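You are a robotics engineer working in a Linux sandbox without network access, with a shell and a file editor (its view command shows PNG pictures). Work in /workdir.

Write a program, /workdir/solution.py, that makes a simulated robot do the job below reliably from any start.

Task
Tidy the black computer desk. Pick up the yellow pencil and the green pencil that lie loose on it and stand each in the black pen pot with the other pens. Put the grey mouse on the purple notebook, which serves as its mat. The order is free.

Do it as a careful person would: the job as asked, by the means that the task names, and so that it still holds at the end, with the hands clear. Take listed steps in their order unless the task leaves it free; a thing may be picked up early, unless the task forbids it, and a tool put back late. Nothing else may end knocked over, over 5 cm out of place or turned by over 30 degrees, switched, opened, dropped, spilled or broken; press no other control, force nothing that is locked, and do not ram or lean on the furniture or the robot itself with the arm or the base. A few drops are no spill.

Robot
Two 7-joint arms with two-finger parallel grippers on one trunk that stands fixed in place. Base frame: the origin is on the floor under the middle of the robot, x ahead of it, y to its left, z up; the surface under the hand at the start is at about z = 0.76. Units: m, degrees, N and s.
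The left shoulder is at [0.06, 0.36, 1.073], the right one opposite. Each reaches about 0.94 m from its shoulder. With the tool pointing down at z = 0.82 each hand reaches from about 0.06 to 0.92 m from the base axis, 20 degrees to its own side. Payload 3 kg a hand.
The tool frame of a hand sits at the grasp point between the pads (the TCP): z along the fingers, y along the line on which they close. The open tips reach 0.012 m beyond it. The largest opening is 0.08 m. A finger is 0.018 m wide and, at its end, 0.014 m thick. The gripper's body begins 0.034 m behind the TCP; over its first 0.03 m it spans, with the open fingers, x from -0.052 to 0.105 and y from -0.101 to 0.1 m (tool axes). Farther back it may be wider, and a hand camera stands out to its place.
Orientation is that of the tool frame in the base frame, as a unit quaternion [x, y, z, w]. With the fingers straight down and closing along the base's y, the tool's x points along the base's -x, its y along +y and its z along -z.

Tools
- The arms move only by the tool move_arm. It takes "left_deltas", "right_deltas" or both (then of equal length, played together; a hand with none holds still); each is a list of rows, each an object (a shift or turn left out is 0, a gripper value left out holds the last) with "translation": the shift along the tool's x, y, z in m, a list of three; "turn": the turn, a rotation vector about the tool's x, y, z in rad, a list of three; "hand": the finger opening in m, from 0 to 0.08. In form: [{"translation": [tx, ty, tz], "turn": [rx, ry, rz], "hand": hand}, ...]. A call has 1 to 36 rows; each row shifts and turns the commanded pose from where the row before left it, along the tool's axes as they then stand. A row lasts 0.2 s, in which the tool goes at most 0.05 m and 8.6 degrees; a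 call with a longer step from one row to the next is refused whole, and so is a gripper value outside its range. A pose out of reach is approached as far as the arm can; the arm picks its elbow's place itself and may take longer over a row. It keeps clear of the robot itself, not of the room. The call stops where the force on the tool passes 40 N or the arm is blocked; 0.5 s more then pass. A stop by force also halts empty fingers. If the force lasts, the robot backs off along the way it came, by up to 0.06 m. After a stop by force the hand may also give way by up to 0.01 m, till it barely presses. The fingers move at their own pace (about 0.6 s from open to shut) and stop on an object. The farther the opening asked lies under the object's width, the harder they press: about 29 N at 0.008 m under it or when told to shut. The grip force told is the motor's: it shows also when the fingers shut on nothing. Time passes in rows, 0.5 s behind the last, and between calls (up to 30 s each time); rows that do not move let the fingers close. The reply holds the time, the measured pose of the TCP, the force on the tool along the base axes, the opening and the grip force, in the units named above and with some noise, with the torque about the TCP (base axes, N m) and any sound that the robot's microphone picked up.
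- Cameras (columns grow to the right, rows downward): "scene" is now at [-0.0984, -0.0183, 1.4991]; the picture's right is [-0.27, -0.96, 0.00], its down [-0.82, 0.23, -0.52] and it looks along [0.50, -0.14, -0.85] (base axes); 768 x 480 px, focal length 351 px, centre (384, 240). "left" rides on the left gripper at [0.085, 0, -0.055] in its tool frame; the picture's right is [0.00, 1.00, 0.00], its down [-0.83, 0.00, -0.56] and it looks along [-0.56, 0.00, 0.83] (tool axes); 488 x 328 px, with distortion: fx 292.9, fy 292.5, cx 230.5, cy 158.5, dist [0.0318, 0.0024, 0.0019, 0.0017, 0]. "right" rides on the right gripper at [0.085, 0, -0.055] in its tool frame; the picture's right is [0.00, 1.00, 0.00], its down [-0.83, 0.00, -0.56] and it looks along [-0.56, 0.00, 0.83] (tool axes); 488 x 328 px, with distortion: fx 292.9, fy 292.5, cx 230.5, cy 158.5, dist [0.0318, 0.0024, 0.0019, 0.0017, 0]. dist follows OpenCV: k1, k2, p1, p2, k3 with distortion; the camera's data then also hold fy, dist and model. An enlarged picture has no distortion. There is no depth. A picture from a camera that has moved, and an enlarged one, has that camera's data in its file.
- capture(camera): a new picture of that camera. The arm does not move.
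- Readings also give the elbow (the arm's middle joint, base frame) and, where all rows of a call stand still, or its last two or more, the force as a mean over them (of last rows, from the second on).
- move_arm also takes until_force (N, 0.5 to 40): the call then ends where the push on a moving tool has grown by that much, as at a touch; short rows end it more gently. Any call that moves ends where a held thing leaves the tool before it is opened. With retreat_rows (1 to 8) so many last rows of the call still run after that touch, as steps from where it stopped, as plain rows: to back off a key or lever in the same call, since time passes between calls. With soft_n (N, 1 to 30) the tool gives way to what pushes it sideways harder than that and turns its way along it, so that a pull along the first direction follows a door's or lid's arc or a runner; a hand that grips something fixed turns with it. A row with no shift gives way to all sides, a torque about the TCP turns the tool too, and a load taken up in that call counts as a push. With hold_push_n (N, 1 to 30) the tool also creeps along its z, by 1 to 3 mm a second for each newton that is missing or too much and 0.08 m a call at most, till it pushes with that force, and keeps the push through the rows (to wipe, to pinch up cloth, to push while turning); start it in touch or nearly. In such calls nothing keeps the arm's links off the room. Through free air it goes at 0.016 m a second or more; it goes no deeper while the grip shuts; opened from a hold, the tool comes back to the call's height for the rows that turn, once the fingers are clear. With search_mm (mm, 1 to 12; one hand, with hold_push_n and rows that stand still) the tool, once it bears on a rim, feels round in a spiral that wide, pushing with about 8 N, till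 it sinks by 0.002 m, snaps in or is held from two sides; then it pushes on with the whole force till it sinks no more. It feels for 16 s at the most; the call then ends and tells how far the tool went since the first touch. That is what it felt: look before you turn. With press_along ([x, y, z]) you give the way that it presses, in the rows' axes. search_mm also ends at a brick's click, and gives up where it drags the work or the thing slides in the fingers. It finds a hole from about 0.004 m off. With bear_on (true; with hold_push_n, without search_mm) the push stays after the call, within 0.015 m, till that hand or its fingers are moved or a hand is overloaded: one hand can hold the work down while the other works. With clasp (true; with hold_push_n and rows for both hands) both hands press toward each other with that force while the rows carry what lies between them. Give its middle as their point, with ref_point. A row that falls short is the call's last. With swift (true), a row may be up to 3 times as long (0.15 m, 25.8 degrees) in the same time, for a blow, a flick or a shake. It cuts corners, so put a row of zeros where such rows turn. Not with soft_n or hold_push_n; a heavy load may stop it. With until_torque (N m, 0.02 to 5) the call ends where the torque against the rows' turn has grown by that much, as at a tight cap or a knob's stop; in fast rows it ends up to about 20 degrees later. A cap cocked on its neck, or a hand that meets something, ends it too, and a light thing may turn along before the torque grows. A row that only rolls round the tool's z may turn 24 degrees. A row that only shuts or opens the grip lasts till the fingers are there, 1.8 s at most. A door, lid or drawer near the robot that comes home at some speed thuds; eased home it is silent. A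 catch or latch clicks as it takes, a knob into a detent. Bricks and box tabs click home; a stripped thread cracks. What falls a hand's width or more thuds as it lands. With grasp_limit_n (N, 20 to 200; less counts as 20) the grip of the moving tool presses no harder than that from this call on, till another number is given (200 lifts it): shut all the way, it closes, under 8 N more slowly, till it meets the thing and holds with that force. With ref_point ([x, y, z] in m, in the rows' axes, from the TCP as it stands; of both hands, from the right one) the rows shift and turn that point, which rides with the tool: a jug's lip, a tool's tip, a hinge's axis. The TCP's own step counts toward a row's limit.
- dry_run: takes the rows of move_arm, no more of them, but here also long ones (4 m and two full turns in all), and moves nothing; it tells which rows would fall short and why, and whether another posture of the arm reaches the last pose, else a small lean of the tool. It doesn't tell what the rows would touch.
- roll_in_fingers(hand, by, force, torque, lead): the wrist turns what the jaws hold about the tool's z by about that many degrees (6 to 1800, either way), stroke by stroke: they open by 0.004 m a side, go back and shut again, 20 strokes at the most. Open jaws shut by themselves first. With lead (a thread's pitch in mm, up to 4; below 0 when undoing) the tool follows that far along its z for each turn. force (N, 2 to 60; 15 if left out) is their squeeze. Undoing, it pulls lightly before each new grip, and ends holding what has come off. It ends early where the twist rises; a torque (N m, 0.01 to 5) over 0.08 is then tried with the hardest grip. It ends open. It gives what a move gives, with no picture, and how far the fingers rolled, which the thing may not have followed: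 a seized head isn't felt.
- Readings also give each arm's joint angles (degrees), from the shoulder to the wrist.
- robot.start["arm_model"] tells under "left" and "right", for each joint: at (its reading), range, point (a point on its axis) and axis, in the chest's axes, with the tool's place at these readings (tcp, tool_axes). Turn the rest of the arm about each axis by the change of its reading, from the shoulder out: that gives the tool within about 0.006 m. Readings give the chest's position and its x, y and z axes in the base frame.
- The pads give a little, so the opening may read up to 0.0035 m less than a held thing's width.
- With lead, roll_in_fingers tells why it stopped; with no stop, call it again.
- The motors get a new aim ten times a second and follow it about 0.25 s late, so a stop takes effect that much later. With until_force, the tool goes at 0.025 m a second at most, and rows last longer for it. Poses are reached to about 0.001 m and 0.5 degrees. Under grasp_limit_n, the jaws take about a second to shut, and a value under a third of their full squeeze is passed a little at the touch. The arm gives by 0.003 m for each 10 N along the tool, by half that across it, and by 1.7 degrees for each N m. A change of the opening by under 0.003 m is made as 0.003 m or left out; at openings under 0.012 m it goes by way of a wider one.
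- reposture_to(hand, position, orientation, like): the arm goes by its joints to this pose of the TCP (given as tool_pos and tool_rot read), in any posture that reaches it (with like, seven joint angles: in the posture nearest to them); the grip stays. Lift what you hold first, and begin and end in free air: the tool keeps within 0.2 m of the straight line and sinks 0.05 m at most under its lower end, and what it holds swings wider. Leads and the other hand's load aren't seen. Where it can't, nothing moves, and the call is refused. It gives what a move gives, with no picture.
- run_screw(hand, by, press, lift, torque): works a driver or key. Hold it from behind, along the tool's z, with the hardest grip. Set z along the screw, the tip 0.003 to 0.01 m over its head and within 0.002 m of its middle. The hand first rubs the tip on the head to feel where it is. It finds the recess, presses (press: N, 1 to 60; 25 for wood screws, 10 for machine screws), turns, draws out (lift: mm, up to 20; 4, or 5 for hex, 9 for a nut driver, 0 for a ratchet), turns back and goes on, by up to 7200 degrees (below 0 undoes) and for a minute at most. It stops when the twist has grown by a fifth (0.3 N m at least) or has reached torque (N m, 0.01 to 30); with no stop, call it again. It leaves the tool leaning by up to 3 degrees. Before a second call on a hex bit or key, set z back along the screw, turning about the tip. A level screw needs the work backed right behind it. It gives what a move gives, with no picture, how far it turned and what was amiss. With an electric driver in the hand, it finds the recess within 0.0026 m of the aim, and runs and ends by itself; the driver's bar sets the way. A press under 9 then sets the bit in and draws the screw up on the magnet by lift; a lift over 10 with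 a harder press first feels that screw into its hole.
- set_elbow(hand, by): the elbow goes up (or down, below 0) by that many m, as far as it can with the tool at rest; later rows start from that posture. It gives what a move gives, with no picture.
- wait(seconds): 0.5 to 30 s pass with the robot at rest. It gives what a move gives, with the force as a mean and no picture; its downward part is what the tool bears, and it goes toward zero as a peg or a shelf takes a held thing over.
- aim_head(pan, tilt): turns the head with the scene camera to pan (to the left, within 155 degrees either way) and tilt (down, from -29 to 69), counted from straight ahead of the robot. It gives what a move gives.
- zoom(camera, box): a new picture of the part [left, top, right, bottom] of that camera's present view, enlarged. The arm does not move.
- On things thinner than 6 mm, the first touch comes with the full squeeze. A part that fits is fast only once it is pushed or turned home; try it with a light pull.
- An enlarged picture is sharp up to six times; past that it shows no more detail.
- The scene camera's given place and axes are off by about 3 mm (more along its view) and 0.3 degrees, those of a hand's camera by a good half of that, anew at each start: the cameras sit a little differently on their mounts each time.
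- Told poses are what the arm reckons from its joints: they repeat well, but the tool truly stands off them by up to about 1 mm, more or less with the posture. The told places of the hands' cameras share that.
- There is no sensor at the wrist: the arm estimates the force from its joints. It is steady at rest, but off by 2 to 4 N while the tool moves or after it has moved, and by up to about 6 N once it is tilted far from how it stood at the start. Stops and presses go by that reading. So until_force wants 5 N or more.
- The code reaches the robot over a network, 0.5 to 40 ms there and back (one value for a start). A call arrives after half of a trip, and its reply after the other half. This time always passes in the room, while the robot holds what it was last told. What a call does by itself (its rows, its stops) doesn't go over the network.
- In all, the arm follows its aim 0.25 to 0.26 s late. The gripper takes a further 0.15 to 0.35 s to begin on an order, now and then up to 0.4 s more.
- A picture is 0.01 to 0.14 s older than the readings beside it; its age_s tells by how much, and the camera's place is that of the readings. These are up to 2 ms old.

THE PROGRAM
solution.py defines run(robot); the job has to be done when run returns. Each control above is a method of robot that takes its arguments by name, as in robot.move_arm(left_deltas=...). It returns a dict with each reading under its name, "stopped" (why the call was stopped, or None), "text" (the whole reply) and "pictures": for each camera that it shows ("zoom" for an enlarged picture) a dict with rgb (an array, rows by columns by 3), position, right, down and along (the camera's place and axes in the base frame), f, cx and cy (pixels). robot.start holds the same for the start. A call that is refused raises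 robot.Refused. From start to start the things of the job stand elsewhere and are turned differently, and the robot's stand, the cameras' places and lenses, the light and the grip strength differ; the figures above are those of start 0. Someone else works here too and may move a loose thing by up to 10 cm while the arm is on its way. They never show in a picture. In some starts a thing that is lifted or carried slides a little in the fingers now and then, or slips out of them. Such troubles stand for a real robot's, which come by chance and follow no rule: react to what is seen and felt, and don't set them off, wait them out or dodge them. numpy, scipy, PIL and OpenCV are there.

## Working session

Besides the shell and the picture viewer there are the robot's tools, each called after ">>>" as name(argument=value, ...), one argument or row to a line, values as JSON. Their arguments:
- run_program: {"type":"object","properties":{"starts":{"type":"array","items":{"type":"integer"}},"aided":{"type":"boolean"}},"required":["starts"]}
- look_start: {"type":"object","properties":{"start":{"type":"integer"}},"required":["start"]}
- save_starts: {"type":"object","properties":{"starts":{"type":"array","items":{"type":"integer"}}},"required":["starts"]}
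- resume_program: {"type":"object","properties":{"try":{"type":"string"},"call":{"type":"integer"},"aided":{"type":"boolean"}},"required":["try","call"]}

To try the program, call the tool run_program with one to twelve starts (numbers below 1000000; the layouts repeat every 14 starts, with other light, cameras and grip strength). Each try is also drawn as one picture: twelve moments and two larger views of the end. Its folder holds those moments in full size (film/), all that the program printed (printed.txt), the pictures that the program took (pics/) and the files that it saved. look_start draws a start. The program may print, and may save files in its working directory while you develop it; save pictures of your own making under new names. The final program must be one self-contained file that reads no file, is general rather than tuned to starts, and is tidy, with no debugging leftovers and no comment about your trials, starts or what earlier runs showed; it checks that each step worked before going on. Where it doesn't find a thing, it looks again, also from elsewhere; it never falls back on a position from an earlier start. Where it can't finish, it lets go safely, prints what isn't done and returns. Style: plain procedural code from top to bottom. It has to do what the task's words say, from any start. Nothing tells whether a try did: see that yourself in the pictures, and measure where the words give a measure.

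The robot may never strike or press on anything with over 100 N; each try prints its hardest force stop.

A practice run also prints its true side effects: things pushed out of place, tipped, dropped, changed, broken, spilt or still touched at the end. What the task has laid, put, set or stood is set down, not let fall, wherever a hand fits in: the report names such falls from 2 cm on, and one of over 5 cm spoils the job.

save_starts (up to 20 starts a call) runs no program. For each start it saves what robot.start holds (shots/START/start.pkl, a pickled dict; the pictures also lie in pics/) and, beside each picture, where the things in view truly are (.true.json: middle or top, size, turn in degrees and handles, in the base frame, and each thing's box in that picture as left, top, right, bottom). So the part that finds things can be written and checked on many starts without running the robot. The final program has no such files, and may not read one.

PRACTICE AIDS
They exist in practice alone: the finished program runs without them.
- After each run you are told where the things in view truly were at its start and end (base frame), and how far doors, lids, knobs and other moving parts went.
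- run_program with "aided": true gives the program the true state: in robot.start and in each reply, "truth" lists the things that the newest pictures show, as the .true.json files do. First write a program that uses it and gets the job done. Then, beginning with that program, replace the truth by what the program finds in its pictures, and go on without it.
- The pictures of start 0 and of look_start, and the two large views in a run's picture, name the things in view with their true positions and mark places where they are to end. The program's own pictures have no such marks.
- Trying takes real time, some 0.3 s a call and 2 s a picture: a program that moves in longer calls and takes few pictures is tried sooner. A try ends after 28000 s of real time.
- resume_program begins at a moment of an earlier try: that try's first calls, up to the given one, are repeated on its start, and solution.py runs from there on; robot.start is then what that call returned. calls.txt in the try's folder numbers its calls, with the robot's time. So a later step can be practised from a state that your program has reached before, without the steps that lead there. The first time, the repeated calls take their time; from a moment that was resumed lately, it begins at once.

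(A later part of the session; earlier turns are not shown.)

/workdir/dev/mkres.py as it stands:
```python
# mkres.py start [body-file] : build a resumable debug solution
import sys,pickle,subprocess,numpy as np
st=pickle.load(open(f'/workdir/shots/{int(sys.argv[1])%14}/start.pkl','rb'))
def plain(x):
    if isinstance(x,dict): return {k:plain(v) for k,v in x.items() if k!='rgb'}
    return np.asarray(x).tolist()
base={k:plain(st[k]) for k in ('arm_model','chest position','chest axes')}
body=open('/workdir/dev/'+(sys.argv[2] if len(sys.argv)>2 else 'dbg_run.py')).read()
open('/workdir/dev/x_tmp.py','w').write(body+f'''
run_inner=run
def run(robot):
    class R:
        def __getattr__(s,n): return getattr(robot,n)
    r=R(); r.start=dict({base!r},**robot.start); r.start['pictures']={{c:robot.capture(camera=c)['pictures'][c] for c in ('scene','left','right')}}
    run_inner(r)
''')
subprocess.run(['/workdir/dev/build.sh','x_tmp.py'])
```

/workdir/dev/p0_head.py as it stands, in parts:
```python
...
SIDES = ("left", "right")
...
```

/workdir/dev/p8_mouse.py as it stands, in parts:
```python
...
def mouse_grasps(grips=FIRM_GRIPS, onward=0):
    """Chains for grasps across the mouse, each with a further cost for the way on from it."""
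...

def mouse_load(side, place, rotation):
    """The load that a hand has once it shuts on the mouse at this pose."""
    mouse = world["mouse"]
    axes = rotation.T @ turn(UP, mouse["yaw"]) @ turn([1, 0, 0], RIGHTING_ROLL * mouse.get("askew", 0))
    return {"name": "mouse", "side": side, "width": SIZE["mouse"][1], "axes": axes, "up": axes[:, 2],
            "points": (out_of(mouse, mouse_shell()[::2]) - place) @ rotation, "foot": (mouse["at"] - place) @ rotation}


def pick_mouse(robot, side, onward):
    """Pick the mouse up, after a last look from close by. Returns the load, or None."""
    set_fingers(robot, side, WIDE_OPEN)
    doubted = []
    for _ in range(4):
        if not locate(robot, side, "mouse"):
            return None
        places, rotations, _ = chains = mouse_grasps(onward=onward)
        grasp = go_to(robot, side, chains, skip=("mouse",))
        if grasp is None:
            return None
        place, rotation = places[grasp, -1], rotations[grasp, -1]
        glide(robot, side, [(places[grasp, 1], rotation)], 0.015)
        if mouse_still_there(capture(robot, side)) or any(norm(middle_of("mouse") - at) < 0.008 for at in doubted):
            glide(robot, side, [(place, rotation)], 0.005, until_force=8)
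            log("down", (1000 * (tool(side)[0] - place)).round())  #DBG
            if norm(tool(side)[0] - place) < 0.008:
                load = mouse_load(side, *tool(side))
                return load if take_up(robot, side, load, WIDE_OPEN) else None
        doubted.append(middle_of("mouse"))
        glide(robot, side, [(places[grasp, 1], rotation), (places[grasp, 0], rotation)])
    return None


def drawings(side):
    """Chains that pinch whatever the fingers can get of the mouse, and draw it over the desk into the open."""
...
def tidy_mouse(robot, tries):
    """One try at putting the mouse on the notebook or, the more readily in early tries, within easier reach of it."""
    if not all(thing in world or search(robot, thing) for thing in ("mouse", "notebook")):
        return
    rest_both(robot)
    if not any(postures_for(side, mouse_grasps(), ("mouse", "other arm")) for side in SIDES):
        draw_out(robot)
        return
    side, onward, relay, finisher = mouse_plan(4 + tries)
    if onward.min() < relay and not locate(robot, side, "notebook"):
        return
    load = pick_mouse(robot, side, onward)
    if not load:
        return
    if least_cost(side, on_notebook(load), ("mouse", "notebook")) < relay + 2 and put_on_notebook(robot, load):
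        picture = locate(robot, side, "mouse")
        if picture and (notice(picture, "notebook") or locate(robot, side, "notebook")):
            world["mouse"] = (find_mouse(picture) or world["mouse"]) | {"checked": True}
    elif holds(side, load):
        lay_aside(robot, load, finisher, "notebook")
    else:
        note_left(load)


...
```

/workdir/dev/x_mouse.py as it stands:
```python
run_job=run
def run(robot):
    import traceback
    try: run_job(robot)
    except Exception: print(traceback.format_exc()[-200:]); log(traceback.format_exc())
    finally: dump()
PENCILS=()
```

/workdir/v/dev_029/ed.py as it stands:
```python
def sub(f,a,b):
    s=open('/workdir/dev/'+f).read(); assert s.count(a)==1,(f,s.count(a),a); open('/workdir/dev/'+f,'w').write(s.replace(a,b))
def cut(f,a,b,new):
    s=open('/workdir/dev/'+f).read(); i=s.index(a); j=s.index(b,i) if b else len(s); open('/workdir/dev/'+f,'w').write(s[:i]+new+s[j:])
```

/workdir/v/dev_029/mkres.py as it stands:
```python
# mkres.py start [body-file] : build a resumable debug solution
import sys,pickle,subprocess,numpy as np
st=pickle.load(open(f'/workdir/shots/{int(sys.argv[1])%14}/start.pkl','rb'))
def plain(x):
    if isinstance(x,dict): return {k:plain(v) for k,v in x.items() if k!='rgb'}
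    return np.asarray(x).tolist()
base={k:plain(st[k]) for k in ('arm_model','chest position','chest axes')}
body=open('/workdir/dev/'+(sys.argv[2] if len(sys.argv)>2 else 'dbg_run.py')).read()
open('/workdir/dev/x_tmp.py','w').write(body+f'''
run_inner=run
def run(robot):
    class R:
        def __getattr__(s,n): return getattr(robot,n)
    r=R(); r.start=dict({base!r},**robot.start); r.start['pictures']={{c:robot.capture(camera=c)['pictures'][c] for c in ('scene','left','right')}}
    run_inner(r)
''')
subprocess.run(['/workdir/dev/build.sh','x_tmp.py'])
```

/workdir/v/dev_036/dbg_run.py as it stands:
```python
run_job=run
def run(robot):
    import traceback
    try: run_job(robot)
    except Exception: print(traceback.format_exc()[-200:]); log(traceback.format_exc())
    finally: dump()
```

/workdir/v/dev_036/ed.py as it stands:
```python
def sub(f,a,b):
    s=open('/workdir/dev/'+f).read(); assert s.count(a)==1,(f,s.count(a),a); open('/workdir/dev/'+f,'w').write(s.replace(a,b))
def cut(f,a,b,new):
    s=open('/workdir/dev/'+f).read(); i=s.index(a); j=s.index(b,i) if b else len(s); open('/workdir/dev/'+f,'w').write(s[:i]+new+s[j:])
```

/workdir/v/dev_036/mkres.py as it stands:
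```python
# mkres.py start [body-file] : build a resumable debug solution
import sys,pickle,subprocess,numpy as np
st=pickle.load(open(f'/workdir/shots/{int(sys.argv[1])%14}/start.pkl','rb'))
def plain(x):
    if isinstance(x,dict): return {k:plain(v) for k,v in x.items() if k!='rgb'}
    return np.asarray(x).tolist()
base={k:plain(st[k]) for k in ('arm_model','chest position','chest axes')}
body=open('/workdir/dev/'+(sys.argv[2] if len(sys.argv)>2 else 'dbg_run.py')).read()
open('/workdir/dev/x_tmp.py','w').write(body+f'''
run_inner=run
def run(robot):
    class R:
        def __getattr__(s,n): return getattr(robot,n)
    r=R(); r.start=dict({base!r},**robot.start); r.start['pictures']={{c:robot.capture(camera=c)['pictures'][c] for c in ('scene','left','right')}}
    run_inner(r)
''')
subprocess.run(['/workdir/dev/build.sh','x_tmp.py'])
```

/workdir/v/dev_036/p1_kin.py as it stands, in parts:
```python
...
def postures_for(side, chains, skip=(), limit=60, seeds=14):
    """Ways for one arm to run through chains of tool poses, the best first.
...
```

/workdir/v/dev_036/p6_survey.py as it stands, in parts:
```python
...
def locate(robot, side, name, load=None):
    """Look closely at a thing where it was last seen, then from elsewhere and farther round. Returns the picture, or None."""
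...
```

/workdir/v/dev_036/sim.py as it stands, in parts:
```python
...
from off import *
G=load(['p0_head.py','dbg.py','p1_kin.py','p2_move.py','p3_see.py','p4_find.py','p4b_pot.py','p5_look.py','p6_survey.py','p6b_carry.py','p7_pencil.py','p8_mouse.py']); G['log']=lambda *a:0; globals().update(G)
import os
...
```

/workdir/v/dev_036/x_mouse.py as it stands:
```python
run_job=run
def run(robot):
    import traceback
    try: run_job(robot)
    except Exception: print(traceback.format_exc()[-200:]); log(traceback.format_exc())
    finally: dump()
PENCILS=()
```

```bash
cd /workdir/dev; cat p4_find.py
```

```text
# ---------------------------------------------------------------- finding things in pictures

def prepare(picture, load=None):
    """Add to a picture its colours with the cast taken out, and the part that neither robot nor monitor hides."""
    rgb = blur(picture["rgb"], 0.7)
    _, saturation, value = hsv(rgb)
    grey = (saturation < 0.22) & (value > 0.1) & (value < 0.85)
    cast = np.median(rgb[grey] / rgb[grey].mean(1, keepdims=True), 0) if grey.mean() > 0.05 else 1
    picture["colour"] = rgb / cast
    picture["hsv"] = hsv(picture["colour"])
    picture["light"] = np.log(picture["colour"].mean(2) + 12)
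    clear = np.ones(rgb.shape[:2], np.uint8)
    corners = grid(*[[-1, 1]] * 3)
    shapes = [out_of(frame, box_points(-half, half, 0.03)) for frame, half in solids()[:1] if "desk" in world]
    for side in SIDES:
        shapes += [placed(*tool(side), (high + low + corners * (high - low)) / 2)
                   for low, high in hand_boxes(now[side + "_width"])]
        centres, radii = arm_balls(side, joints(side)[None])
        base = [(shoulder(side) - drop * UP, 0.09) for drop in (0, 0.08, 0.16, 0.24)]
        shapes += [centre + radius * unit(grid(*[[-1, 0, 1]] * 3)) for centre, radius in [*zip(centres[0], radii[:-4]), *base]]
    if load:
        shapes.append(placed(*tool(load["side"]), load["points"]))
    for shape in shapes:
        sight = shape - picture["position"]
        ahead = shape[sight @ picture["along"] > np.maximum(0.35 * norm(sight), 0.011)]
        if len(ahead):
            cv2.fillConvexPoly(clear, cv2.convexHull(project(picture, ahead).astype(np.int32)), 0)
    picture["clear"] = clear.astype(np.float32)
    return picture


def likeness(picture, colour):
    """How much each pixel looks like a colour, from 0 to 1."""
    hue, saturation, value = picture["hsv"]
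    if colour == "white":
        return ramp(saturation, 0.25, 0.15) * ramp(value / np.median(value), 1.4, 1.9)
    if colour in ("black", "silver"):
        light = picture["light"]
        glint = ramp(cv2.morphologyEx(light, cv2.MORPH_TOPHAT, np.ones((11, 11))), 0.2, 0.7) * ramp(light - np.median(light), 0, 0.3)
        dark = cv2.morphologyEx(np.minimum(light, np.median(light) + 0.2), cv2.MORPH_BLACKHAT, np.ones((35, 35)))
        return ramp(saturation, 0.5, 0.35) * np.maximum(glint, ramp(dark, 0.25, 0.7) * (colour == "black"))
    middle, width, least = {"yellow pencil": (53, 14, 0.3), "green pencil": (112, 24, 0.2), "purple": (284, 26, 0.1),
                            "red": (2, 16, 0.4), "blue": (219, 15, 0.35)}[colour]
    return hue_near(hue, middle, width) * ramp(saturation, 0.7 * least, 1.3 * least) * ramp(value, 0.08, 0.16)


def pixel_size(picture, place):
    return norm(place - picture["position"]) / picture["f"]


def on_desk(place, margin):
    return box_distance(into(world["desk"], place)[..., :2], DESK_SIZE / 2) < margin


def desk_map(height, cell, margin=0.05):
    """A grid of points over the desk."""
    half = DESK_SIZE / 2 + margin
    x, y = (np.arange(-h, h, cell) for h in half)
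    return out_of(world["desk"], grid(x, y, [height])).reshape(len(x), len(y), 3)


def best_matches(views, points, weights, cell, count, turns):
    """The poses (x, y, yaw) on the desk at which weighted points of a thing gather most from (picture, image) pairs."""
    places, fine = desk_map(points[0, 2] - DESK_Z, cell), desk_map(points[0, 2] - DESK_Z, cell / 2)
    flat = cv2.resize(sum(sample(*view, fine) for view in views), places.shape[1::-1], interpolation=cv2.INTER_AREA)
    reach = int(norm(points[:, :2]).max() / cell) + 2
    scores = []
    for yaw in turns:
        kernel = np.zeros((2 * reach + 1,) * 2, np.float32)
        cells = np.round((points @ turn(UP, yaw).T)[:, :2] / cell).astype(int) + reach
        np.add.at(kernel, tuple(cells.T), weights)
        scores.append(cv2.filter2D(flat, -1, kernel, borderType=cv2.BORDER_CONSTANT))
    best, which = np.max(scores, 0), np.argmax(scores, 0)
    peaks = np.argwhere((best == ndimage.maximum_filter(best, int(0.04 / cell))) & (best > 0))
    peaks = peaks[np.argsort(-best[tuple(peaks.T)])[:count]]
    return [np.r_[places[i, j, :2], world["desk"]["yaw"] + turns[which[i, j]]] for i, j in peaks]


def level(points, height):
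    return np.c_[points, np.full(len(points), DESK_Z + height)]


def as_thing(pose, floor=0.0):
    return {"at": np.r_[pose[:2], DESK_Z + floor], "yaw": pose[2]}


def pose_of(thing):
    return np.r_[thing["at"][:2], thing["yaw"]]


def floor_at(place):
    """How high above the desk a thing at this place lies."""
    for name, top in (("notebook", SIZE["notebook"][2]), ("keyboard", 0.022)):
        if name in world and box_distance(into(world[name], place)[:2], SIZE[name][:2] / 2) < 0:
            return top
    return 0.0


def find_notebook(*pictures, guess=None):
    """The notebook: a purple oblong. A guess is kept to unless the pictures speak against it."""
    half, top = SIZE["notebook"][:2] / 2, SIZE["notebook"][2]
    views = []
    for picture in pictures:
        purple, glare = likeness(picture, "purple"), ramp(picture["hsv"][2], 0.55, 0.75)
        views.append((picture, blur((purple - (1 - purple) * (1 - glare)) * picture["clear"], 1.5)))
    inside = grid(np.linspace(-0.95, 0.95, 20), np.linspace(-0.95, 0.95, 15)) * half
    edge, normals = outline(half, 16)
    points = level(np.vstack([inside, edge - 0.003 * normals, edge + 0.003 * normals]), top)
    weights = np.r_[np.ones(len(inside)), np.full(len(edge), 1.5), np.full(len(edge), -1.5)]
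    weights /= np.abs(weights).sum()

    def fit(pose):
        return np.clip(sum(sample(*view, posed(pose, points)) for view in views), -1, 1) @ weights

    for pose in best_matches(views, points, weights, 0.006, 1, np.radians(np.arange(0, 180, 5))):
        pose, score = refine(fit, pose, [0.005, 0.005, 0.05])
        log("notebook fit", round(score, 2), guess and round(fit(pose_of(guess)), 2)); DBGV["n"] = score, guess and fit(pose_of(guess))  #DBG
        if guess and norm(pose[:2] - guess["at"][:2]) < 0.027:
            break
        if score > (max(0.2, fit(pose_of(guess)) + 0.15) if guess else 0.45):
            return as_thing(pose) | {"score": score}
    return guess


def find_keyboard(picture, guess=None):
    """The keyboard: a light frame round a field of keys. With a guess, only that is refined."""
    half = SIZE["keyboard"][:2] / 2
    edge, normals = outline(half - 0.008, 24)
    edge = edge + 0.008 * normals
    rise = 0.014 + 0.04 * edge[:, 0]
    if guess:
        poses = [pose_of(guess)]
    else:
        scale = pixel_size(picture, world["desk"]["at"])
        detail = blur(np.abs(picture["light"] - blur(picture["light"], 0.004 / scale)).clip(0, 0.2), 0.004 / scale)
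        inside = grid(np.linspace(-0.9, 0.9, 8), np.linspace(-0.97, 0.97, 24)) * half
        points = level(np.vstack([inside, edge + 0.018 * normals]), 0.02)
        weights = np.r_[np.ones(len(inside)) / len(inside), -0.7 * np.ones(len(edge)) / len(edge)]
        poses = best_matches([(picture, (detail - 0.03) * picture["clear"])], points, weights, 0.005, 1, np.radians(np.arange(-90, 90, 3)))

    def contrast(pose, reach):
        pairs = posed(pose, np.vstack([level(edge + s * normals, rise) for s in (-reach, reach)])).reshape(pose.shape[:-1] + (2, -1, 3))
        light, clear = sample(picture, picture["light"], pairs), sample(picture, picture["clear"], pairs).min(-2)
        return np.sum(np.clip((light[..., 0, :] - light[..., 1, :]) / 0.4, -0.3, 1) * clear, -1) / len(edge)

    for pose in poses:
        near = pose + grid(np.arange(-0.018, 0.019, 0.003), np.arange(-0.018, 0.019, 0.003), np.arange(-0.04, 0.05, 0.02))
        pose = near[np.argmax(contrast(near, 0.003))]
        pose, score = refine(lambda x: contrast(x, 0.002), pose, [0.002, 0.002, 0.01])
        if score > 0.5:
            return as_thing(pose) | {"score": score}
    return None


def mouse_shell():
    """Points on the mouse in its own frame (x to its front), ring by ring."""
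    x = np.array([-0.056, -0.052, -0.046, -0.034, -0.02, -0.005, 0.032, 0.044, 0.051, 0.056])
    y = np.array([0.002, 0.015, 0.023, 0.030, 0.0315, 0.0305, 0.027, 0.023, 0.016, 0.002])
    x, y = np.r_[x, x], np.r_[y, -y]
    return np.vstack([np.c_[long * x + ahead, wide * y, z - fall * x] for long, wide, ahead, z, fall in MOUSE_RINGS])


def hull_outline(points):
    """Evenly spaced places round the hull of points in a plane, and the outward normals there."""
    hull = cv2.convexHull(points.astype(np.float32), clockwise=False)[:, 0].astype(float)
    sides = np.roll(hull, -1, 0) - hull
    way = np.r_[0, np.cumsum(norm(sides))]
    stations = np.arange(64) / 64 * way[-1]
    index = np.searchsorted(way[:-1], stations, "right") - 1
    along = unit(sides[index])
    return hull[index] + along * (stations - way[index])[:, None], along[:, ::-1] * [1, -1]


def mouse_edge(picture, image, mouse, reach):
    """The step in an image across the outline of a mouse, the step along it, and where that outline shows."""
    edge, normals = hull_outline(project(picture, out_of(mouse, mouse_shell())))
    normals = normals * reach / pixel_size(picture, mouse["at"])
    pairs = edge + np.array([-normals, normals, normals[:, ::-1] * [1, -1], normals[:, ::-1] * [-1, 1]])
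    values = pick(image, pairs)
    return values[0] - values[1], values[2] - values[3], pick(picture["clear"], pairs[:2]).min(0)


def lies_askew(picture, grey, mouse):
    """Whether the mouse rests on its right flank, as its round underside lets it: its wheel then shows off the middle."""
    shifts, middles = np.linspace(-0.007, 0.007, 57), []
    shift, along, side, outward = np.meshgrid(shifts, np.linspace(0.021, 0.037, 9), [-1, 1], [-0.001, 0.001], indexing="ij")
    for half, height, sign in ((0.0045, 0.031, -1), (0.0275, 0.014, 1)):
        points = out_of(mouse, np.stack([along, shift + side * (half + outward), height + 0 * along], -1))
        if sample(picture, picture["clear"], points).mean() < 0.9:
            return False
        inner, outer = np.moveaxis(sample(picture, grey, points).mean(1), -1, 0)
        middles.append(shifts[np.argmax(np.prod(np.maximum(sign * (inner - outer), 0.01), 1))])
    log("wheel", round(1000 * (middles[0] - middles[1]), 1))  #DBG
    return middles[0] - middles[1] < -0.0015


def find_mouse(picture):
    """The mouse: a smooth grey oval with a dark wheel. Where it reaches under the screen, half of it will do."""
    grey = picture["light"] - 1.2 * ramp(picture["hsv"][1], 0.12, 0.3)

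    def fit(mouse, reach):
        across, _, clear = mouse_edge(picture, grey, mouse, reach)
        screen, half = solids()[0]
        tucked = box_distance(into(screen, mouse["at"])[:2], half[:2]) < 0.05
        return np.mean(np.tanh(across / 0.3) * clear) / (max(clear.mean(), 0.45) ** 0.8 if tucked else 1)

    def looks(mouse):
        """Credit for a dark wheel, less what the shell lacks in evenness."""
        shell = out_of(mouse, grid(np.linspace(-0.04, 0, 9), np.linspace(-0.014, 0.014, 7), [0.034]))
        wheel = out_of(mouse, grid(np.linspace(0.022, 0.036, 5), [-0.002, 0, 0.002], [0.03]))
        shell, wheel = (sample(picture, image, points)[sample(picture, picture["clear"], points) > 0.5]
                        for image, points in ((grey, shell), (picture["light"], wheel)))
        if len(shell) < 20:
            return -1
        darker = np.median(shell) - np.percentile(wheel, 20) if len(wheel) > 5 else 0.2
        return 0.3 * np.clip(darker, 0, 0.6) - 2 * max(np.std(shell) - 0.12, 0)

    edge, normals = hull_outline(mouse_shell()[:, :2])
    points = level(np.vstack([edge * 0.8, edge * 0.5, edge + 0.008 * normals, edge + 0.014 * normals]), 0.022)
    relative = np.clip(grey - np.median(picture["light"]), -0.2, 0.9) * picture["clear"]
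    matches = best_matches([(picture, relative)], points, np.repeat([1, -1], 2 * len(edge)), 0.004, 4, np.radians(np.arange(0, 180, 10)))
    best = {"score": 0.75}
    for pose in [match + [0, 0, flip] for match in matches for flip in (0, np.pi)]:
        for reach in (0.006, 0.002):
            floor = floor_at(as_thing(pose)["at"])
            pose, score = refine(lambda x: fit(as_thing(x, floor), reach), pose, [reach, reach, 25 * reach])
        mouse = as_thing(pose, floor)
        best = max(best, mouse | {"score": score + looks(mouse)}, key=lambda found: found["score"])
    return best | {"askew": lies_askew(picture, grey, best)} if "at" in best else None


def mouse_still_there(picture):
    """Whether a close picture shows the mouse's outline, light on dark or dark on glare, where it was last seen."""
    mouse, scores = world["mouse"], []
    steps = np.linspace(-0.004, 0.004, 5)
    for change in grid(steps, steps, [-0.05, 0, 0.05]):
        across, along, clear = mouse_edge(picture, picture["light"], as_thing(pose_of(mouse) + change, mouse["at"][2] - DESK_Z), 0.0015)
        across = np.abs(ndimage.uniform_filter1d(across, 5, mode="wrap"))
        along = ndimage.uniform_filter1d(np.abs(along), 3, mode="wrap")
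        scores.append(np.sum(np.maximum(across - along, 0) / (across + along + 0.05) * clear) / max(clear.sum(), 24))
    log("mouse there", round(max(scores), 2)); DBGV["m"] = max(scores)  #DBG
    return max(scores) > 0.42


def paint_of(picture, name):
    """How much of a pencil's colour each pixel holds; a blurred picture spreads this but keeps its sum."""
    return likeness(picture, name) * np.ptp(picture["colour"], axis=2) * picture["clear"]


def trace_pencil(picture, name, a, b):
    """Follow a pencil's paint, and any glare on it, near the line from a to b. Gives its ends and its share of the way."""
    paint, paleness = paint_of(picture, name), picture["colour"].min(2) / 255
    for _ in range(3):
        axis = unit(b - a)
        across = unit(np.cross(axis, (a + b) / 2 - picture["position"]))
        s = np.arange(-0.06, norm(b - a) + 0.06, 0.0005)
        t = np.linspace(-0.011, 0.011, 45)
        strip, pale = (sample(picture, image, a + s[:, None, None] * axis + t[:, None] * across) for image in (paint, paleness))
        between = (s > 0) & (s < norm(b - a))
        deepest = np.percentile(strip.max(1)[between], 80)
        tinted = strip.max(1) > max(12, 0.25 * deepest)
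        glare = ramp(pale, 0.55, 0.8) * ramp(pale - pale[:, [0, -1]].max(1, keepdims=True), 0.15, 0.3) * tinted[:, None]
        strip = np.maximum(strip, deepest * ndimage.grey_opening(glare, (50, 1)))
        amount = strip.sum(1)
        usual = np.percentile(amount[between], 80)
        on = (amount > 0.35 * usual) & (amount < 1.8 * usual) & tinted
        labels, count = ndimage.label(ndimage.binary_closing(ndimage.binary_opening(on, np.ones(6)), np.ones(50)))
        if not count:
            return None
        on &= labels == 1 + np.argmax(np.bincount(labels)[1:])
        line = np.polyfit(s[on], strip[on] @ t / amount[on], 1, w=np.minimum(amount[on], usual) ** 2)
        a, b = (a + end * axis + np.polyval(line, end) * across for end in s[on][[0, -1]])
    narrow = np.median(amount[on] / strip[on].max(1)) * (t[1] - t[0]) < 0.013
    return (a, b, np.sum(on) * 0.0005 / max(norm(b - a), 1e-3)) if narrow else None


def find_paint(picture, name):
    """Where a pencil's paint begins and ends, the eraser's side first, as if it lay on the desk."""
    along = np.linspace(-0.066, 0.066, 45)
    points = level(grid(along, [0, -0.011, 0.011]), PENCIL_TOP)
    weights = np.tile([1, -0.7, -0.7], len(along)) / len(along)
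    paint = likeness(picture, name) * picture["clear"]
    for pose in best_matches([(picture, paint)], points, weights, 0.003, 3, np.radians(np.arange(0, 180, 3))):
        found = trace_pencil(picture, name, *posed(pose, level(np.array([[-0.069, 0], [0.069, 0]]), PENCIL_TOP)))
        if not found or not 0.11 < norm(found[1] - found[0]) < 0.175 or found[2] < 0.7:
            continue
        if not on_desk((found[0] + found[1]) / 2, 0.02):
            continue
        ends = np.array(found[:2])
        beyond = ends[:, None] + (ends - ends[::-1])[:, None] * np.linspace(0.09, 0.155, 6)[:, None]
        colour = sample(picture, picture["colour"], beyond)
        pink = np.mean(1.4 * colour[..., 0] - colour[..., 1], 1)
        return ends if pink[0] > pink[1] else ends[::-1]
    return None


def as_pencil(paint):
    """A pencil from the ends of its paint."""
    middle = paint.mean(0) - (PENCIL_TOP - PENCIL_RADIUS) * UP
    return {"ends": middle + np.outer([0, PENCIL_LENGTH] - PAINT.mean(), unit(paint[1] - paint[0])), "paint": paint}


def track_pencil(picture, name, near):
    """A pencil's ends from a close view of one of them, or None if it no longer lies where it was seen."""
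    ends = world[name]["ends"]
    top = (PENCIL_TOP - PENCIL_RADIUS) * UP
    paint = (ends[0] + np.outer(PAINT, unit(ends[1] - ends[0])) + top)[[near, 1 - near]]
    found = trace_pencil(picture, name, *paint)
    if not found or norm(found[1] - found[0]) < 0.04 or norm(found[0] - paint[0]) > 0.012:
        return None
    along = unit(found[1] - found[0]) * (-1 if near else 1)
    if along @ unit(ends[1] - ends[0]) < 0.99:
        return None
    return found[0] - top + np.outer([0, PENCIL_LENGTH] - PAINT[near], along)


def held_direction(pictures, load):
    """The way that a held pencil points, in tool axes.

    The hand's own pictures show its long edges as a fan of lines, which meet in that direction.
    """
    eye, axes = pictures[0]["position"], CAMERA_AXES @ tool(load["side"])[1].T
    rows, columns, middle = np.linspace(-0.33, 0.42, 125)[:, None], np.linspace(-0.11, 0.11, 265), -0.17
    edges = [norm(cv2.Sobel(blur(np.sqrt(picture["colour"]), 1), cv2.CV_32F, 1, 0, ksize=1))
             * cv2.dilate(blur(likeness(picture, load["name"]), 2), np.ones((1, 31))) for picture in pictures]

    def direction(x):
        return unit([np.cos(x[0]), x[1], np.sin(x[0])])

    def sharpness(x):
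        right, down, ahead = CAMERA_AXES @ direction(x)
        taper, slope = np.array([ahead, right]) / (down - middle * ahead)
        fan = np.stack(np.broadcast_arrays(columns * (1 - taper * rows) + slope * rows, rows + middle, 1.0), -1)
        strip = np.max([sample(picture, image, eye + 0.1 * fan @ axes) for picture, image in zip(pictures, edges)], 0)
        profile = np.mean(strip / (strip.mean(1, keepdims=True) + 0.01), 0)
        return np.sum((profile - ndimage.gaussian_filter1d(profile, 5)) ** 2)

    tries = grid(np.arcsin(load["axes"][2, 0]) + np.radians(np.arange(-12, 22, 3)), np.linspace(-0.012, 0.012, 5))
    return direction(refine(sharpness, max(tries, key=sharpness), [0.03, 0.004])[0])
```

```bash
cd /workdir; ls runs | tail -30; for d in runs/033_* runs/034_*; do echo -n "$d: "; grep 'notebook fit' $d/log.txt | awk '{printf "%s/%s ", $4,$5}'; echo; done; grep -n 'notebook' runs/043_*/log.txt | head -30
```

```text
033_start91
033_start92
033_start93
033_start94
033_start95
033_start96
034_start100
034_start101
034_start102
034_start103
034_start104
034_start105
034_start106
034_start107
034_start108
034_start109
034_start98
034_start99
035_start104
035_start84
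036_start104
037_start12
038_start104
039_start104
040_start0
040_start8
041_start12
041_start3
042_start104
043_start108
runs/033_start84: 0.64/None 0.84/None 0.89/None 0.55/0.42 0.79/None 
runs/033_start85: 0.65/None 0.85/None 0.25/0.19 0.73/None 
runs/033_start86: 0.71/None 0.85/None 0.56/0.48 0.76/None 
runs/033_start87: 0.65/None 0.84/None 0.54/0.53 0.78/None 
runs/033_start88: 0.65/None 0.68/None 0.68/None 0.55/0.53 0.56/None 
runs/033_start90: 0.66/None 0.84/None 0.58/0.55 0.73/None 
runs/033_start91: 0.7/None 0.83/None 0.44/0.37 0.76/None 
runs/033_start92: 0.68/None 0.86/None 0.4/0.35 0.77/None 
runs/033_start93: 0.68/None 0.9/None 0.19/0.12 0.69/None 
runs/033_start94: 0.66/None 0.7/None 0.74/None 0.46/0.41 0.72/None 
runs/033_start95: 0.69/None 0.88/None 0.43/0.34 0.76/None 
runs/033_start96: 0.65/None 0.91/None 0.4/0.32 0.75/None 
runs/034_start100: 0.69/None 0.84/None 0.58/0.52 0.74/None 
runs/034_start101: 0.67/None 0.83/None 0.55/0.45 0.74/None 
runs/034_start102: 0.67/None 0.67/None 0.64/None 0.57/0.42 0.59/None 
runs/034_start103: 0.4/None 0.2/None 0.05/None 0.71/None 0.85/None 0.65/0.63 0.76/None 
runs/034_start104: 0.64/None 
runs/034_start105: 0.69/None 0.74/None 0.45/0.3 0.74/None 
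runs/034_start106: 0.66/None 0.83/None 0.54/0.38 0.78/None 
runs/034_start107: 0.69/None 0.91/None 0.48/0.32 0.74/None 
runs/034_start108: 0.59/None 0.74/None 0.9/None 0.78/None 0.51/0.43 0.74/None 
runs/034_start109: 0.66/None 0.91/None 0.44/0.41 0.73/None 
runs/034_start98: 0.62/None 0.83/None 0.88/None 0.51/0.34 0.76/None 
runs/034_start99: 0.71/None 0.87/None 0.76/None 0.53/0.42 0.75/None 
6:[512] notebook fit 0.39 None
7:[512] seen notebook None
17:[517] notebook fit 0.05 None
18:[517] seen notebook None
21:[521] notebook fit 0.05 None
22:[521] seen notebook None
26:[525] notebook fit 0.25 None
27:[525] seen notebook None
49:[548] notebook fit 0.33 None
50:[548] seen notebook None
53:[553] notebook fit 0.04 None
54:[553] seen notebook None
58:[558] notebook fit 0.54 None
59:[558] seen notebook [0.804 0.102 0.76 ] 0.54 err [-8  4] yaw -180 tilt 0
75:[613] notebook fit 0.89 None
76:[613] seen notebook [0.812 0.102 0.76 ] 0.89 err [0 4] yaw -180 tilt 0
89:[638] notebook fit 0.57 0.45
91:[638] seen notebook [0.812 0.102 0.76 ] 0.89 err [0 4] yaw -180 tilt 0
97:[651] notebook fit 0.76 None
98:[651] seen notebook [0.812 0.102 0.76 ] 0.76 err [0 4] yaw -180 tilt 0
```

```bash
cd /workdir/dev; cat p7_pencil.py
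```

```text
# ---------------------------------------------------------------- the pencils

def length_error(paint):
    return abs(norm(paint[1] - paint[0]) - np.ptp(PAINT))


def locate_pencil(robot, side, name):
    """Look closely at a pencil; from two sides if it may lie on something or be partly hidden."""
    picture = locate(robot, side, name)
    if not picture:
        return False
    first = world[name]
    gap = thing_gap(np.linspace(*first["ends"], 20), (name,)).min()
    log("lies", round(length_error(first["paint"]), 4), round(gap, 4))  #DBG
    if gap > 0.002 and length_error(first["paint"]) < 0.005:
        return True
    if look_aslant(robot, side, middle_of(name), 0.28, 0.55, [picture["position"]]):
        other = capture(robot, side)
        paint = find_paint(other, name)
        if paint is not None and norm(paint.mean(0) - middle_of(name)) < 0.04:
            matched = min(paint, paint[::-1], key=lambda ends: norm(ends - first["paint"]).sum())
            heights = DESK_Z + PENCIL_TOP + np.arange(0, 0.1, 0.001)[:, None, None]
            here, there = at_height(picture, first["paint"], heights), at_height(other, matched, heights)
            steps = np.argmin(norm(here - there), 0)
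            raised = here[np.where(steps > 4, steps, 0), [0, 1]]
            world[name] = as_pencil(raised if length_error(raised) < length_error(paint) + 0.005 else paint)
            seen(name, world[name]); log("raised", steps)  #DBG
    return True


def pencil_grasps(name):
    """Chains for grasps near either end of a pencil, the fingers reaching down to what it lies on; and which end."""
    ends = world[name]["ends"]
    choice = grid([0, 1], [0, 0.01, 0.05], np.radians([10, 0, 20, 35]), [0, -0.004, 0.004, -0.007, 0.007])
    near, tilt, aside = choice[:, 0].astype(int), choice[:, 2:3], choice[:, 3:]
    along = unit(ends[1 - near] - ends[near])
    across = unit(np.cross(along, UP))
    above = np.cross(across, along)
    fingers = np.sin(tilt) * along - np.cos(tilt) * above
    rotations = np.stack([np.cross(across, fingers), across, fingers], -1)
    corner = ends[near] + (np.where(near, 0.012, 0.007) + choice[:, 1])[:, None] * along - PENCIL_RADIUS * above
    places = corner + aside * across - rotations @ np.array([-FINGER_HALF_WIDTH, 0, FINGERTIP])
    raised = corner[:, 2:] > DESK_Z + 0.005
    points = np.vstack([finger_points(PENCIL_OPENING), hand_points(PENCIL_OPENING)])
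    gap = hand_gap(places + 0.014 * raised * UP, rotations, points, (name,))
    costs = near + np.minimum(400 * choice[:, 1], 6) + 8 * np.abs(tilt[:, 0] - np.radians(10)) + 5 * shortfall(gap, 0.008)
    costs += 2 * raised[:, 0] + 3 * ~on_desk(corner, -0.01) + 6e4 * aside[:, 0] ** 2
    return stack(places, rotations, np.where(gap > 0, costs, np.inf), [0.1 * UP, 0.025 * UP]), near


def rollings(name):
    """Chains that put the shut fingertips on a pencil and roll it aside, out to where one of its ends is free."""
    ends = world[name]["ends"]
    share, sign, cover, flip, tilt = grid([0.2, 0.4, 0.6, 0.8], [-1, 1], [0.002, 0.005, 0.009, 0.013], [-1, 1], [0, 0.2, -0.2]).T[..., None]
    along = unit((ends[1] - ends[0]) * [1, 1, 0])
    aside = sign * np.cross(along, UP)
    rotations = turn(aside, tilt[:, 0]) @ np.stack(np.broadcast_arrays(flip * np.cross(UP, along), flip * along, -UP), -1)
    top = ends[0] + share * (ends[1] - ends[0]) + (PENCIL_RADIUS + 0.014 * np.abs(tilt)) * UP
    start = top + (FINGER_HALF_WIDTH - cover) * aside - FINGERTIP * rotations[..., 2]
    places = np.stack([start + 0.1 * UP, start + 0.022 * UP, start, start + (2 * cover + 0.003) * aside], 1)
    rotations = np.repeat(rotations[:, None], places.shape[1], 1)
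    gap = hand_gap(places, rotations, np.vstack([finger_points(0), hand_points(0)]), (name,)).min(1)
    rolled = np.linspace(*ends, 12) + ((cover + 0.002) * aside)[:, None]
    room = thing_gap(rolled, (name,))
    free_end = np.maximum(room[:, :3].min(1), room[:, -3:].min(1))
    costs = 10 * shortfall(free_end, 0.028) + 2 * shortfall(room.min(1), 0.004).clip(0, 2) + 2 * shortfall(gap, 0.003)
    costs += 3 * ~on_desk(rolled, -0.012).all(1) + 4 * np.abs(tilt[:, 0]) - 0.2 * np.abs(share[:, 0] - 0.5)
    return places, rotations, np.where(gap > -0.004, costs, np.inf)


def roll_out(robot, side, name):
    """Roll a pencil a little way out from where the fingers do not fit round it."""
    set_fingers(robot, side, 0)
    places, rotations, _ = chains = rollings(name)
    way = go_to(robot, side, chains, skip=(name,))
    log("nudge", way, way is not None and chains[2][way].round(2))  #DBG
    if way is not None:
        (_, above, start, end), rotation = places[way], rotations[way, 0]
        for offset in np.outer([0, 0.002, 0.004], unit(end - start)):
            glide(robot, side, [(above + offset, rotation)], 0.01)
            if touch_down(robot, side, start + offset - 0.002 * UP, rotation) < 0.0055:
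                place = tool(side)[0] - 0.002 * UP
                glide(robot, side, [(place, rotation), (place + end - start - 2 * offset, rotation)], 0.002)
                break
        shift(robot, side, 0.08 * UP)
    set_fingers(robot, side, PENCIL_OPENING)


def pencil_load(side, name, ends):
    """A held pencil, by its near and far end in tool axes."""
    along = unit(ends[1] - ends[0])
    above = unit(np.cross([0, 1, 0], along))
    return {"name": name, "side": side, "width": 0.007, "ends": ends, "points": np.linspace(*ends, 12),
            "foot": ends.mean(0) - PENCIL_RADIUS * above, "axes": np.stack([along, np.cross(above, along), above], 1)}


def grasped(side, name, near, place, rotation):
    """The load that a hand has once it shuts on a pencil at this pose."""
    return pencil_load(side, name, (world[name]["ends"][[near, 1 - near]] - place) @ rotation * [1, 0, 1])


def reach_for(robot, side, name, chains, near):
    """Bring the fingers over a pencil, look again and lower them round it. Returns the load to be, or why there is none."""
    grasp = go_to(robot, side, chains, skip=(name,))
    if grasp is None:
        return "no room"
    glide(robot, side, [(chains[0][grasp, 1], chains[1][grasp, 1])], 0.015)
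    ends = track_pencil(capture(robot, side), name, near[grasp])
    seen(name, None if ends is None else {"ends": ends})  #DBG
    outcome = "moved"
    if ends is not None:
        world[name] = {"ends": ends}
        places, rotations, costs = pencil_grasps(name)[0]
        alike = np.flatnonzero((norm(places[:, -1] - places[grasp, -1]) < 0.015) & (rotations[:, -1, :, 2] @ rotations[grasp, -1, :, 2] > 0.999))
        log("grasp", grasp, alike[np.argmin(costs[alike])], costs[grasp].round(2), costs[alike].min().round(2), costs.min().round(2))  #DBG
        grasp = alike[np.argmin(costs[alike])]
        place, rotation, outcome = places[grasp, -1], rotations[grasp, -1], "no room"
        if np.isfinite(costs[grasp]):
            glide(robot, side, [(places[grasp, 1], rotation)], 0.005)
            if touch_down(robot, side, place - 0.001 * UP, rotation) < 0.0055:
                return grasped(side, name, near[grasp], *tool(side))
    shift(robot, side, 0.08 * UP)
    return outcome


def pick_pencil(robot, side, name):
    """Pick a pencil up by one end, unless only the other arm reaches it. Returns the load, or None."""
    set_fingers(robot, side, PENCIL_OPENING)
    cramped = 0
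    for _ in range(8):
        if not locate_pencil(robot, side, name):
            break
        chains, near = pencil_grasps(name)
        if not postures_for(side, chains, (name, "other arm")) and pencil_arm(name) != side:
            break
        if cramped > 1 or chains[2].min() > 7:
            roll_out(robot, side, name)
            cramped = 0
            continue
        outcome = reach_for(robot, side, name, chains, near)
        if outcome == "no room":
            cramped += 1
        elif outcome != "moved":
            return outcome if take_up(robot, side, outcome, PENCIL_OPENING) else None
    return None


def check_hold(robot, load, earlier):
    """See how the pencil sits in the fingers, and correct the load if it has slid. Returns whether it had.

    Glare can mislead a look. So the way that it pointed before a correction is kept, and has a vote in the next look.
    """
    data = camera_now(robot, load["side"])
    pictures = [enlarge(robot, load["side"], data["position"] + data["along"] + np.outer(rows, data["down"]))
                for rows in ((-0.52, -0.12), (-0.13, 0.27))]
    believed, along = load["axes"][:, 0], held_direction(pictures, load)
    inhand(load); log("held", np.degrees(np.arcsin([believed[2], along[2], along[1]])).round(1))  #DBG
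    if earlier:
        along = unit(np.median([earlier[0], believed, along], 0))
    if norm(along - believed) < 0.04:
        return False
    earlier.append(believed)
    reach = load["ends"][:, :1] / believed[0]
    load.update(pencil_load(load["side"], load["name"], load["ends"] + reach * (along - believed)))
    return True


def free_lines(avoid):
    """Lines along which a pencil goes into the pot clear of the pens, to rest on the rim: feet, ways up and costs."""
    centre = world["pot"]["at"] * [1, 1, 0]
    feet, outward = disc(POT_BORE - 0.012, 0.003), heading(np.arange(48) * np.pi / 24)
    feet, outward = np.repeat(feet, len(outward), 0), np.tile(outward, (len(feet), 1))
    span = (POT_BORE - PENCIL_RADIUS) * outward - feet
    leaning, skew = np.sum(span * outward, 1), norm(np.cross(span, outward))
    steady = (leaning > 0.012) & (leaning < 0.045) & (skew < 0.5 * leaning)
    feet, outward, span, leaning, skew = (part[steady] for part in (feet, outward, span, leaning, skew))
    feet = centre + feet + POT_FLOOR * UP
    resting, going = (unit(span - back * outward + (POT_RIM - POT_FLOOR) * UP) for back in (0, 0.008))
    reach = np.linspace(0, 0.19, 28)[:, None]
    points = np.concatenate([feet[:, None] + reach * direction[:, None] for direction in (going, resting)], 1)
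    gaps = [segment_distance(points, *ends).min(1) - STICKS[colour][1] for colour, ends in world["pot"].get("sticks", {}).items()]
    gaps += [norm(points - point).min(1) for point in avoid]
    gap = np.min(gaps + [np.full(len(feet), 0.03)], 0) - PENCIL_RADIUS
    costs = 8 * shortfall(gap, 0.014) + 25 * np.abs(leaning - 0.02) + skew / leaning
    marks, left, best = np.c_[feet, 0.03 * outward], costs.copy(), []
    for _ in range(40):
        best.append(np.argmin(left))
        left[norm(marks - marks[best[-1]]) < 0.007] = np.inf
    DBGV["line"] = np.repeat(gap[best], 24)  #DBG
    return feet[best], going[best], costs[best]


def insertions(load, avoid=()):
    """Chains that lower a held pencil into the pot."""
    rolls = np.arange(24) * np.pi / 12
    feet, ups, costs = (np.repeat(part, len(rolls), 0) for part in free_lines(avoid))
    near, far = load["ends"]
    rotations = turn(ups, np.resize(rolls, len(ups))) @ swing(unit(near - far), ups)
    places = feet - rotations @ far
    sticks = world["pot"].get("sticks", {})
    rim = world["pot"]["at"] * [1, 1, 0] + POT_RIM * UP + (POT_RADIUS - 0.003) * heading(np.arange(24) * np.pi / 12)
    around = np.vstack([rim] + [np.linspace(ends.mean(0), ends[1], 9) for ends in sticks.values()])
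    radii = np.r_[np.full(len(rim), 0.003), np.repeat([STICKS[colour][1] for colour in sticks], 9)]
    close = np.min(hand_distance(places, rotations, PENCIL_OPENING, around) - radii, 1)
    points = hand_points(PENCIL_OPENING)
    gap = np.min([hand_gap(places + rise * ups, rotations, points, ("pot", load["name"])) for rise in (0, 0.1, 0.19)], 0)
    costs = costs + 5 * shortfall(close, 0.012) + 3 * shortfall(gap, 0.03)
    DBGV.update(close=close, gap=gap)  #DBG
    return stack(places, rotations, np.where((close > -0.002) & (gap > 0.008), costs, np.inf), [0.19 * ups, 0.1 * ups])


def stand_pencil(robot, load):
    """Lower a held pencil into the pot and let go of it there. Returns whether it got that far."""
    side, blocked, earlier = load["side"], [], []
    for _ in range(8):
        chains = insertions(load, blocked)
        way = go_to(robot, side, chains, load, names(load))
        if way is None:
            return False
        (over, _, seat), rotation = chains[0][way], chains[1][way, 0]
        up = unit(over - seat)
        log("insert", {k: round(float(v[way]), 4) for k, v in DBGV.items() if len(k) > 1}, "lean", np.degrees(np.arccos(up[2])).round(1), "cost", chains[2][way].round(2), chains[2].min().round(2))  #DBG
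        if len(earlier) < 2 and check_hold(robot, load, earlier):
            continue
        earlier = []
        if not pot_has_moved(robot, load):
            stopped = glide(robot, side, [(seat + 0.018 * up, rotation)], 0.005, until_force=8)
            log("lowered", stopped, now[side + "_force"])  #DBG
            if holds(side, load):
                touch_down(robot, side, tool(side)[0] - 0.021 * up, rotation)
            short = (tool(side)[0] - seat) @ up
            inhand(load)  #DBG
            if not holds(side, load) or short < 0.025 and not pot_has_moved(robot, load):
                set_fingers(robot, side, PENCIL_OPENING)
                shift(robot, side, 0.07 * up, 0.01)
                return True
            blocked.append(tool(side)[0] + rotation @ load["ends"][1])
            glide(robot, side, [(over, rotation)], 0.01)
        if not holds(side, load) or not study_pot(robot, side, load):
            break
    return False


def pencil_arm(name):
    """The arm that can best take a pencil from where it lies to the pot, or else one that can at least take it up."""
    ranked, skip = [], (name, "other arm")
    chains, near = pencil_grasps(name)
    for side in SIDES:
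        for cost, grasp, _ in postures_for(side, chains, skip)[:1]:
            load = grasped(side, name, near[grasp], chains[0][grasp, -1], chains[1][grasp, -1])
            onward = min(least_cost(side, insertions(load), skip), 16)
            ranked.append((cost + onward - (side == world["pot"].get("side")), side))
    log("arms", name, [(round(float(c), 1), s) for c, s in ranked])  #DBG
    return min(ranked)[1] if ranked else nearest_side(middle_of(name))[0]


def tidy_pencil(robot, name):
    """One try at standing a pencil in the pot."""
    if not all(thing in world or search(robot, thing) for thing in ("pot", name)):
        return
    rest_both(robot)
    side = pencil_arm(name)
    if world["pot"].get("side") != side and not study_pot(robot, side) or in_pot(name):
        return
    load = pick_pencil(robot, side, name)
    if not load:
        return
    if not stand_pencil(robot, load) and holds(side, load):
        chains = insertions(load)
        lay_aside(robot, load, min(SIDES, key=lambda arm: least_cost(arm, chains, (name, "other arm"))), "pot")
        return
    note_left(load)
    study_pot(robot, side)


def in_pot(name):
    return name in world.get("pot", {}).get("sticks", {})
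```

```bash
cd /workdir/dev; python3 - <<'E'
from ed import *
sub('p8_mouse.py','''def mouse_load(side, place, rotation):''','''def mouse_is_free():
    """Whether either arm can get a firm grip on the mouse."""
    return any(postures_for(side, mouse_grasps(), ("mouse", "other arm")) for side in SIDES)


def mouse_load(side, place, rotation):''')
sub('p8_mouse.py','''    if not locate(robot, side, "mouse"):
        return
    places, rotations, _ = chains = drawings(side)''','''    if not locate(robot, side, "mouse") or mouse_is_free():
        return
    places, rotations, _ = chains = drawings(side)''')
sub('p8_mouse.py','''    if not any(postures_for(side, mouse_grasps(), ("mouse", "other arm")) for side in SIDES):
''','''    if not mouse_is_free():
''')
E
cd ..; tail -5 runs/043_start108/calls.txt; cat runs/043_start108/log.txt | sed -n 55,110p | cut -c1-170
```

```text
399 649.0 s reposture_to
400 650.7 s reposture_to
401 650.7 s capture
402 654.4 s reposture_to
403 656.2 s reposture_to
[553] path right [(np.float64(0.3), 0, 1)]
[555] path left [(np.float64(1.4), 0, 1)]
[558] pic 13 left 
[558] notebook fit 0.54 None
[558] seen notebook [0.804 0.102 0.76 ] 0.54 err [-8  4] yaw -180 tilt 0
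[558] path left [(np.float64(0.3), 0, 1)]
[561] draw out left
[564] path left [(np.float64(1.8), 0, 2)]
[568] pic 14 left 
[568] wheel -3.8
[568] seen mouse [0.814 0.104 0.773] 1.13 err [1 1] yaw 2 tilt 14
[568] path left [(np.float64(9.9), 0, 2)]
[581] pinch [1. 0. 1.] 0.0624 [-0.016  0.     0.02 ] [[-0.94, 0.33, 0.0], [0.33, 0.94, 0.0], [0.0, 0.0, -1.0]] [-0.16   0.     0.001]
[588] inhand mouse true [-15.7  -1.6   1.9] model [-6.5 -0.5 -0.3] w 0.0624 tilt 14 z [0.765, 0.817]
[588] drawn [ 0.  0. -1.] [1.4, -0.2, 0.4]
[593] === try mouse
[593] path left [(np.float64(0.3), 0, 2)]
[597] mouse plan [(np.float64(1.5), 'left', np.float64(1.0)), (np.float64(5.5), 'right', np.float64(2.6))] 5.6 left
[597] path left [(np.float64(1.7), 0, 2)]
[613] pic 15 left 
[613] notebook fit 0.89 None
[613] seen notebook [0.812 0.102 0.76 ] 0.89 err [0 4] yaw -180 tilt 0
[614] path left [(np.float64(1.4), 0, 1)]
[616] pic 16 left 
[616] wheel 0.0
[616] seen mouse [0.652 0.111 0.76 ] 1.16 err [2 1] yaw -0 tilt 0
[616] path left [(np.float64(1.5), 0, 2)]
[621] pic 17 left 
[621] mouse there 0.69
[624] down [-0.  1.  1.]
[627] shut 0.0624 44.0
[628] path left [(np.float64(1.8), 0, 8), (np.float64(1.8), 1, 8), (np.float64(1.8), 2, 8), (np.float64(2.0), 3, 8)]
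[638] pic 18 left 
[638] pic 19 scene 
[638] notebook fit 0.57 0.45
[638] inhand mouse true [-11.3  -0.6  -1.5] model [-4.  -0.4 -3.2] w 0.0624 tilt 0 z [0.802, 0.841]
[638] seen notebook [0.812 0.102 0.76 ] 0.89 err [0 4] yaw -180 tilt 0
[644] touch 6 stopped in row 22 (left hand): the force on the tool changed by as much as was asked; the commanded pose now lies on the row's lin [ 1.1 -0.4  3.1] [-0.2, 1
[647] path left [(np.float64(1.7), 0, 2)]
[651] pic 20 left 
[651] wheel 0.5
[651] seen mouse [0.811 0.103 0.773] 1.18 err [1 1] yaw -1 tilt 0
[651] notebook fit 0.76 None
[651] seen notebook [0.812 0.102 0.76 ] 0.76 err [0 4] yaw -180 tilt 0
[651] wheel 0.5
[651] path left [(np.float64(0.4), 0, 2)]
```

```bash
cd /workdir; python3 dev/mkres.py 108 x_mouse.py
```

```text
2024 ../solution.py
```

>>> resume_program(
  try="034_start108",
  call=311,
  aided=true,
)

```text
start 108: the program ran to its end; ended at 635 s after 84 calls; force stops 0; side effects: none; picture: runs/044_start108/film.png
truly, at the start (base frame, m): pencil middle [0.375, -0.2, 0.764], turned -90.0 degrees; pen pot middle [0.609, -0.28, 0.809], turned -16.0 degrees; pencil middle [0.538, 0.197, 0.764], turned 23.0 degrees; computer mouse middle [0.634, -0.479, 0.779], turned 116.0 degrees; notebook middle [0.812, 0.098, 0.766], turned 90.0 degrees; pen middle [0.617, -0.308, 0.835], turned 104.0 degrees; pen middle [0.636, -0.289, 0.835], turned 166.0 degrees; pen middle [0.603, -0.253, 0.835], turned -80.0 degrees; marker pen middle [0.593, -0.274, 0.831], turned 91.0 degrees; keyboard middle [0.48, -0.15, 0.773], turned -90.0 degrees
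truly, at the end (base frame, m): pencil middle [0.6, -0.295, 0.835], turned 33.0 degrees; pen pot middle [0.609, -0.28, 0.809], turned -16.0 degrees; pencil middle [0.585, -0.274, 0.839], turned -70.0 degrees; computer mouse middle [0.812, 0.108, 0.792], turned -91.0 degrees; notebook middle [0.812, 0.101, 0.766], turned 90.0 degrees
All done.
```

```bash
cd /workdir; grep -E 'wheel|inhand|seen mouse|=== try|draw out|touch|shut' runs/044_start108/log.txt | cut -c1-170; grep -n 'mouse_is_free' dev/p8_mouse.py
```

```text
[512] seen mouse None
[512] seen mouse None
[512] seen mouse None
[533] seen mouse None
[535] seen mouse None
[541] wheel -5.0
[541] seen mouse [0.825 0.103 0.76 ] 0.85 err [12  0] yaw 0 tilt 14
[547] === try mouse
[560] draw out left
[567] wheel -3.8
[567] seen mouse [0.813 0.103 0.773] 1.16 err [0 0] yaw 2 tilt 14
[567] === try mouse
[591] wheel -4.0
[591] seen mouse [0.814 0.104 0.773] 1.11 err [1 1] yaw 2 tilt 14
[602] wheel -3.8
[602] seen mouse [0.814 0.103 0.773] 1.16 err [1 0] yaw 1 tilt 14
[613] shut 0.062 43.5
[618] inhand mouse true [-11.5  -0.4   1.6] model [-3.3  0.6 -0.1] w 0.062 tilt 5 z [0.802, 0.845]
[624] touch 6 stopped in row 21 (left hand): the force on the tool changed by as much as was asked; the commanded pose now lies on the row's lin [-0.1 -0.5  2.5] [0.3, 1.
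[630] wheel 0.3
[630] seen mouse [0.815 0.11  0.773] 1.15 err [3 2] yaw -1 tilt 0
[630] wheel 0.3
20:def mouse_is_free():
79:    if not locate(robot, side, "mouse") or mouse_is_free():
154:    if not mouse_is_free():
```

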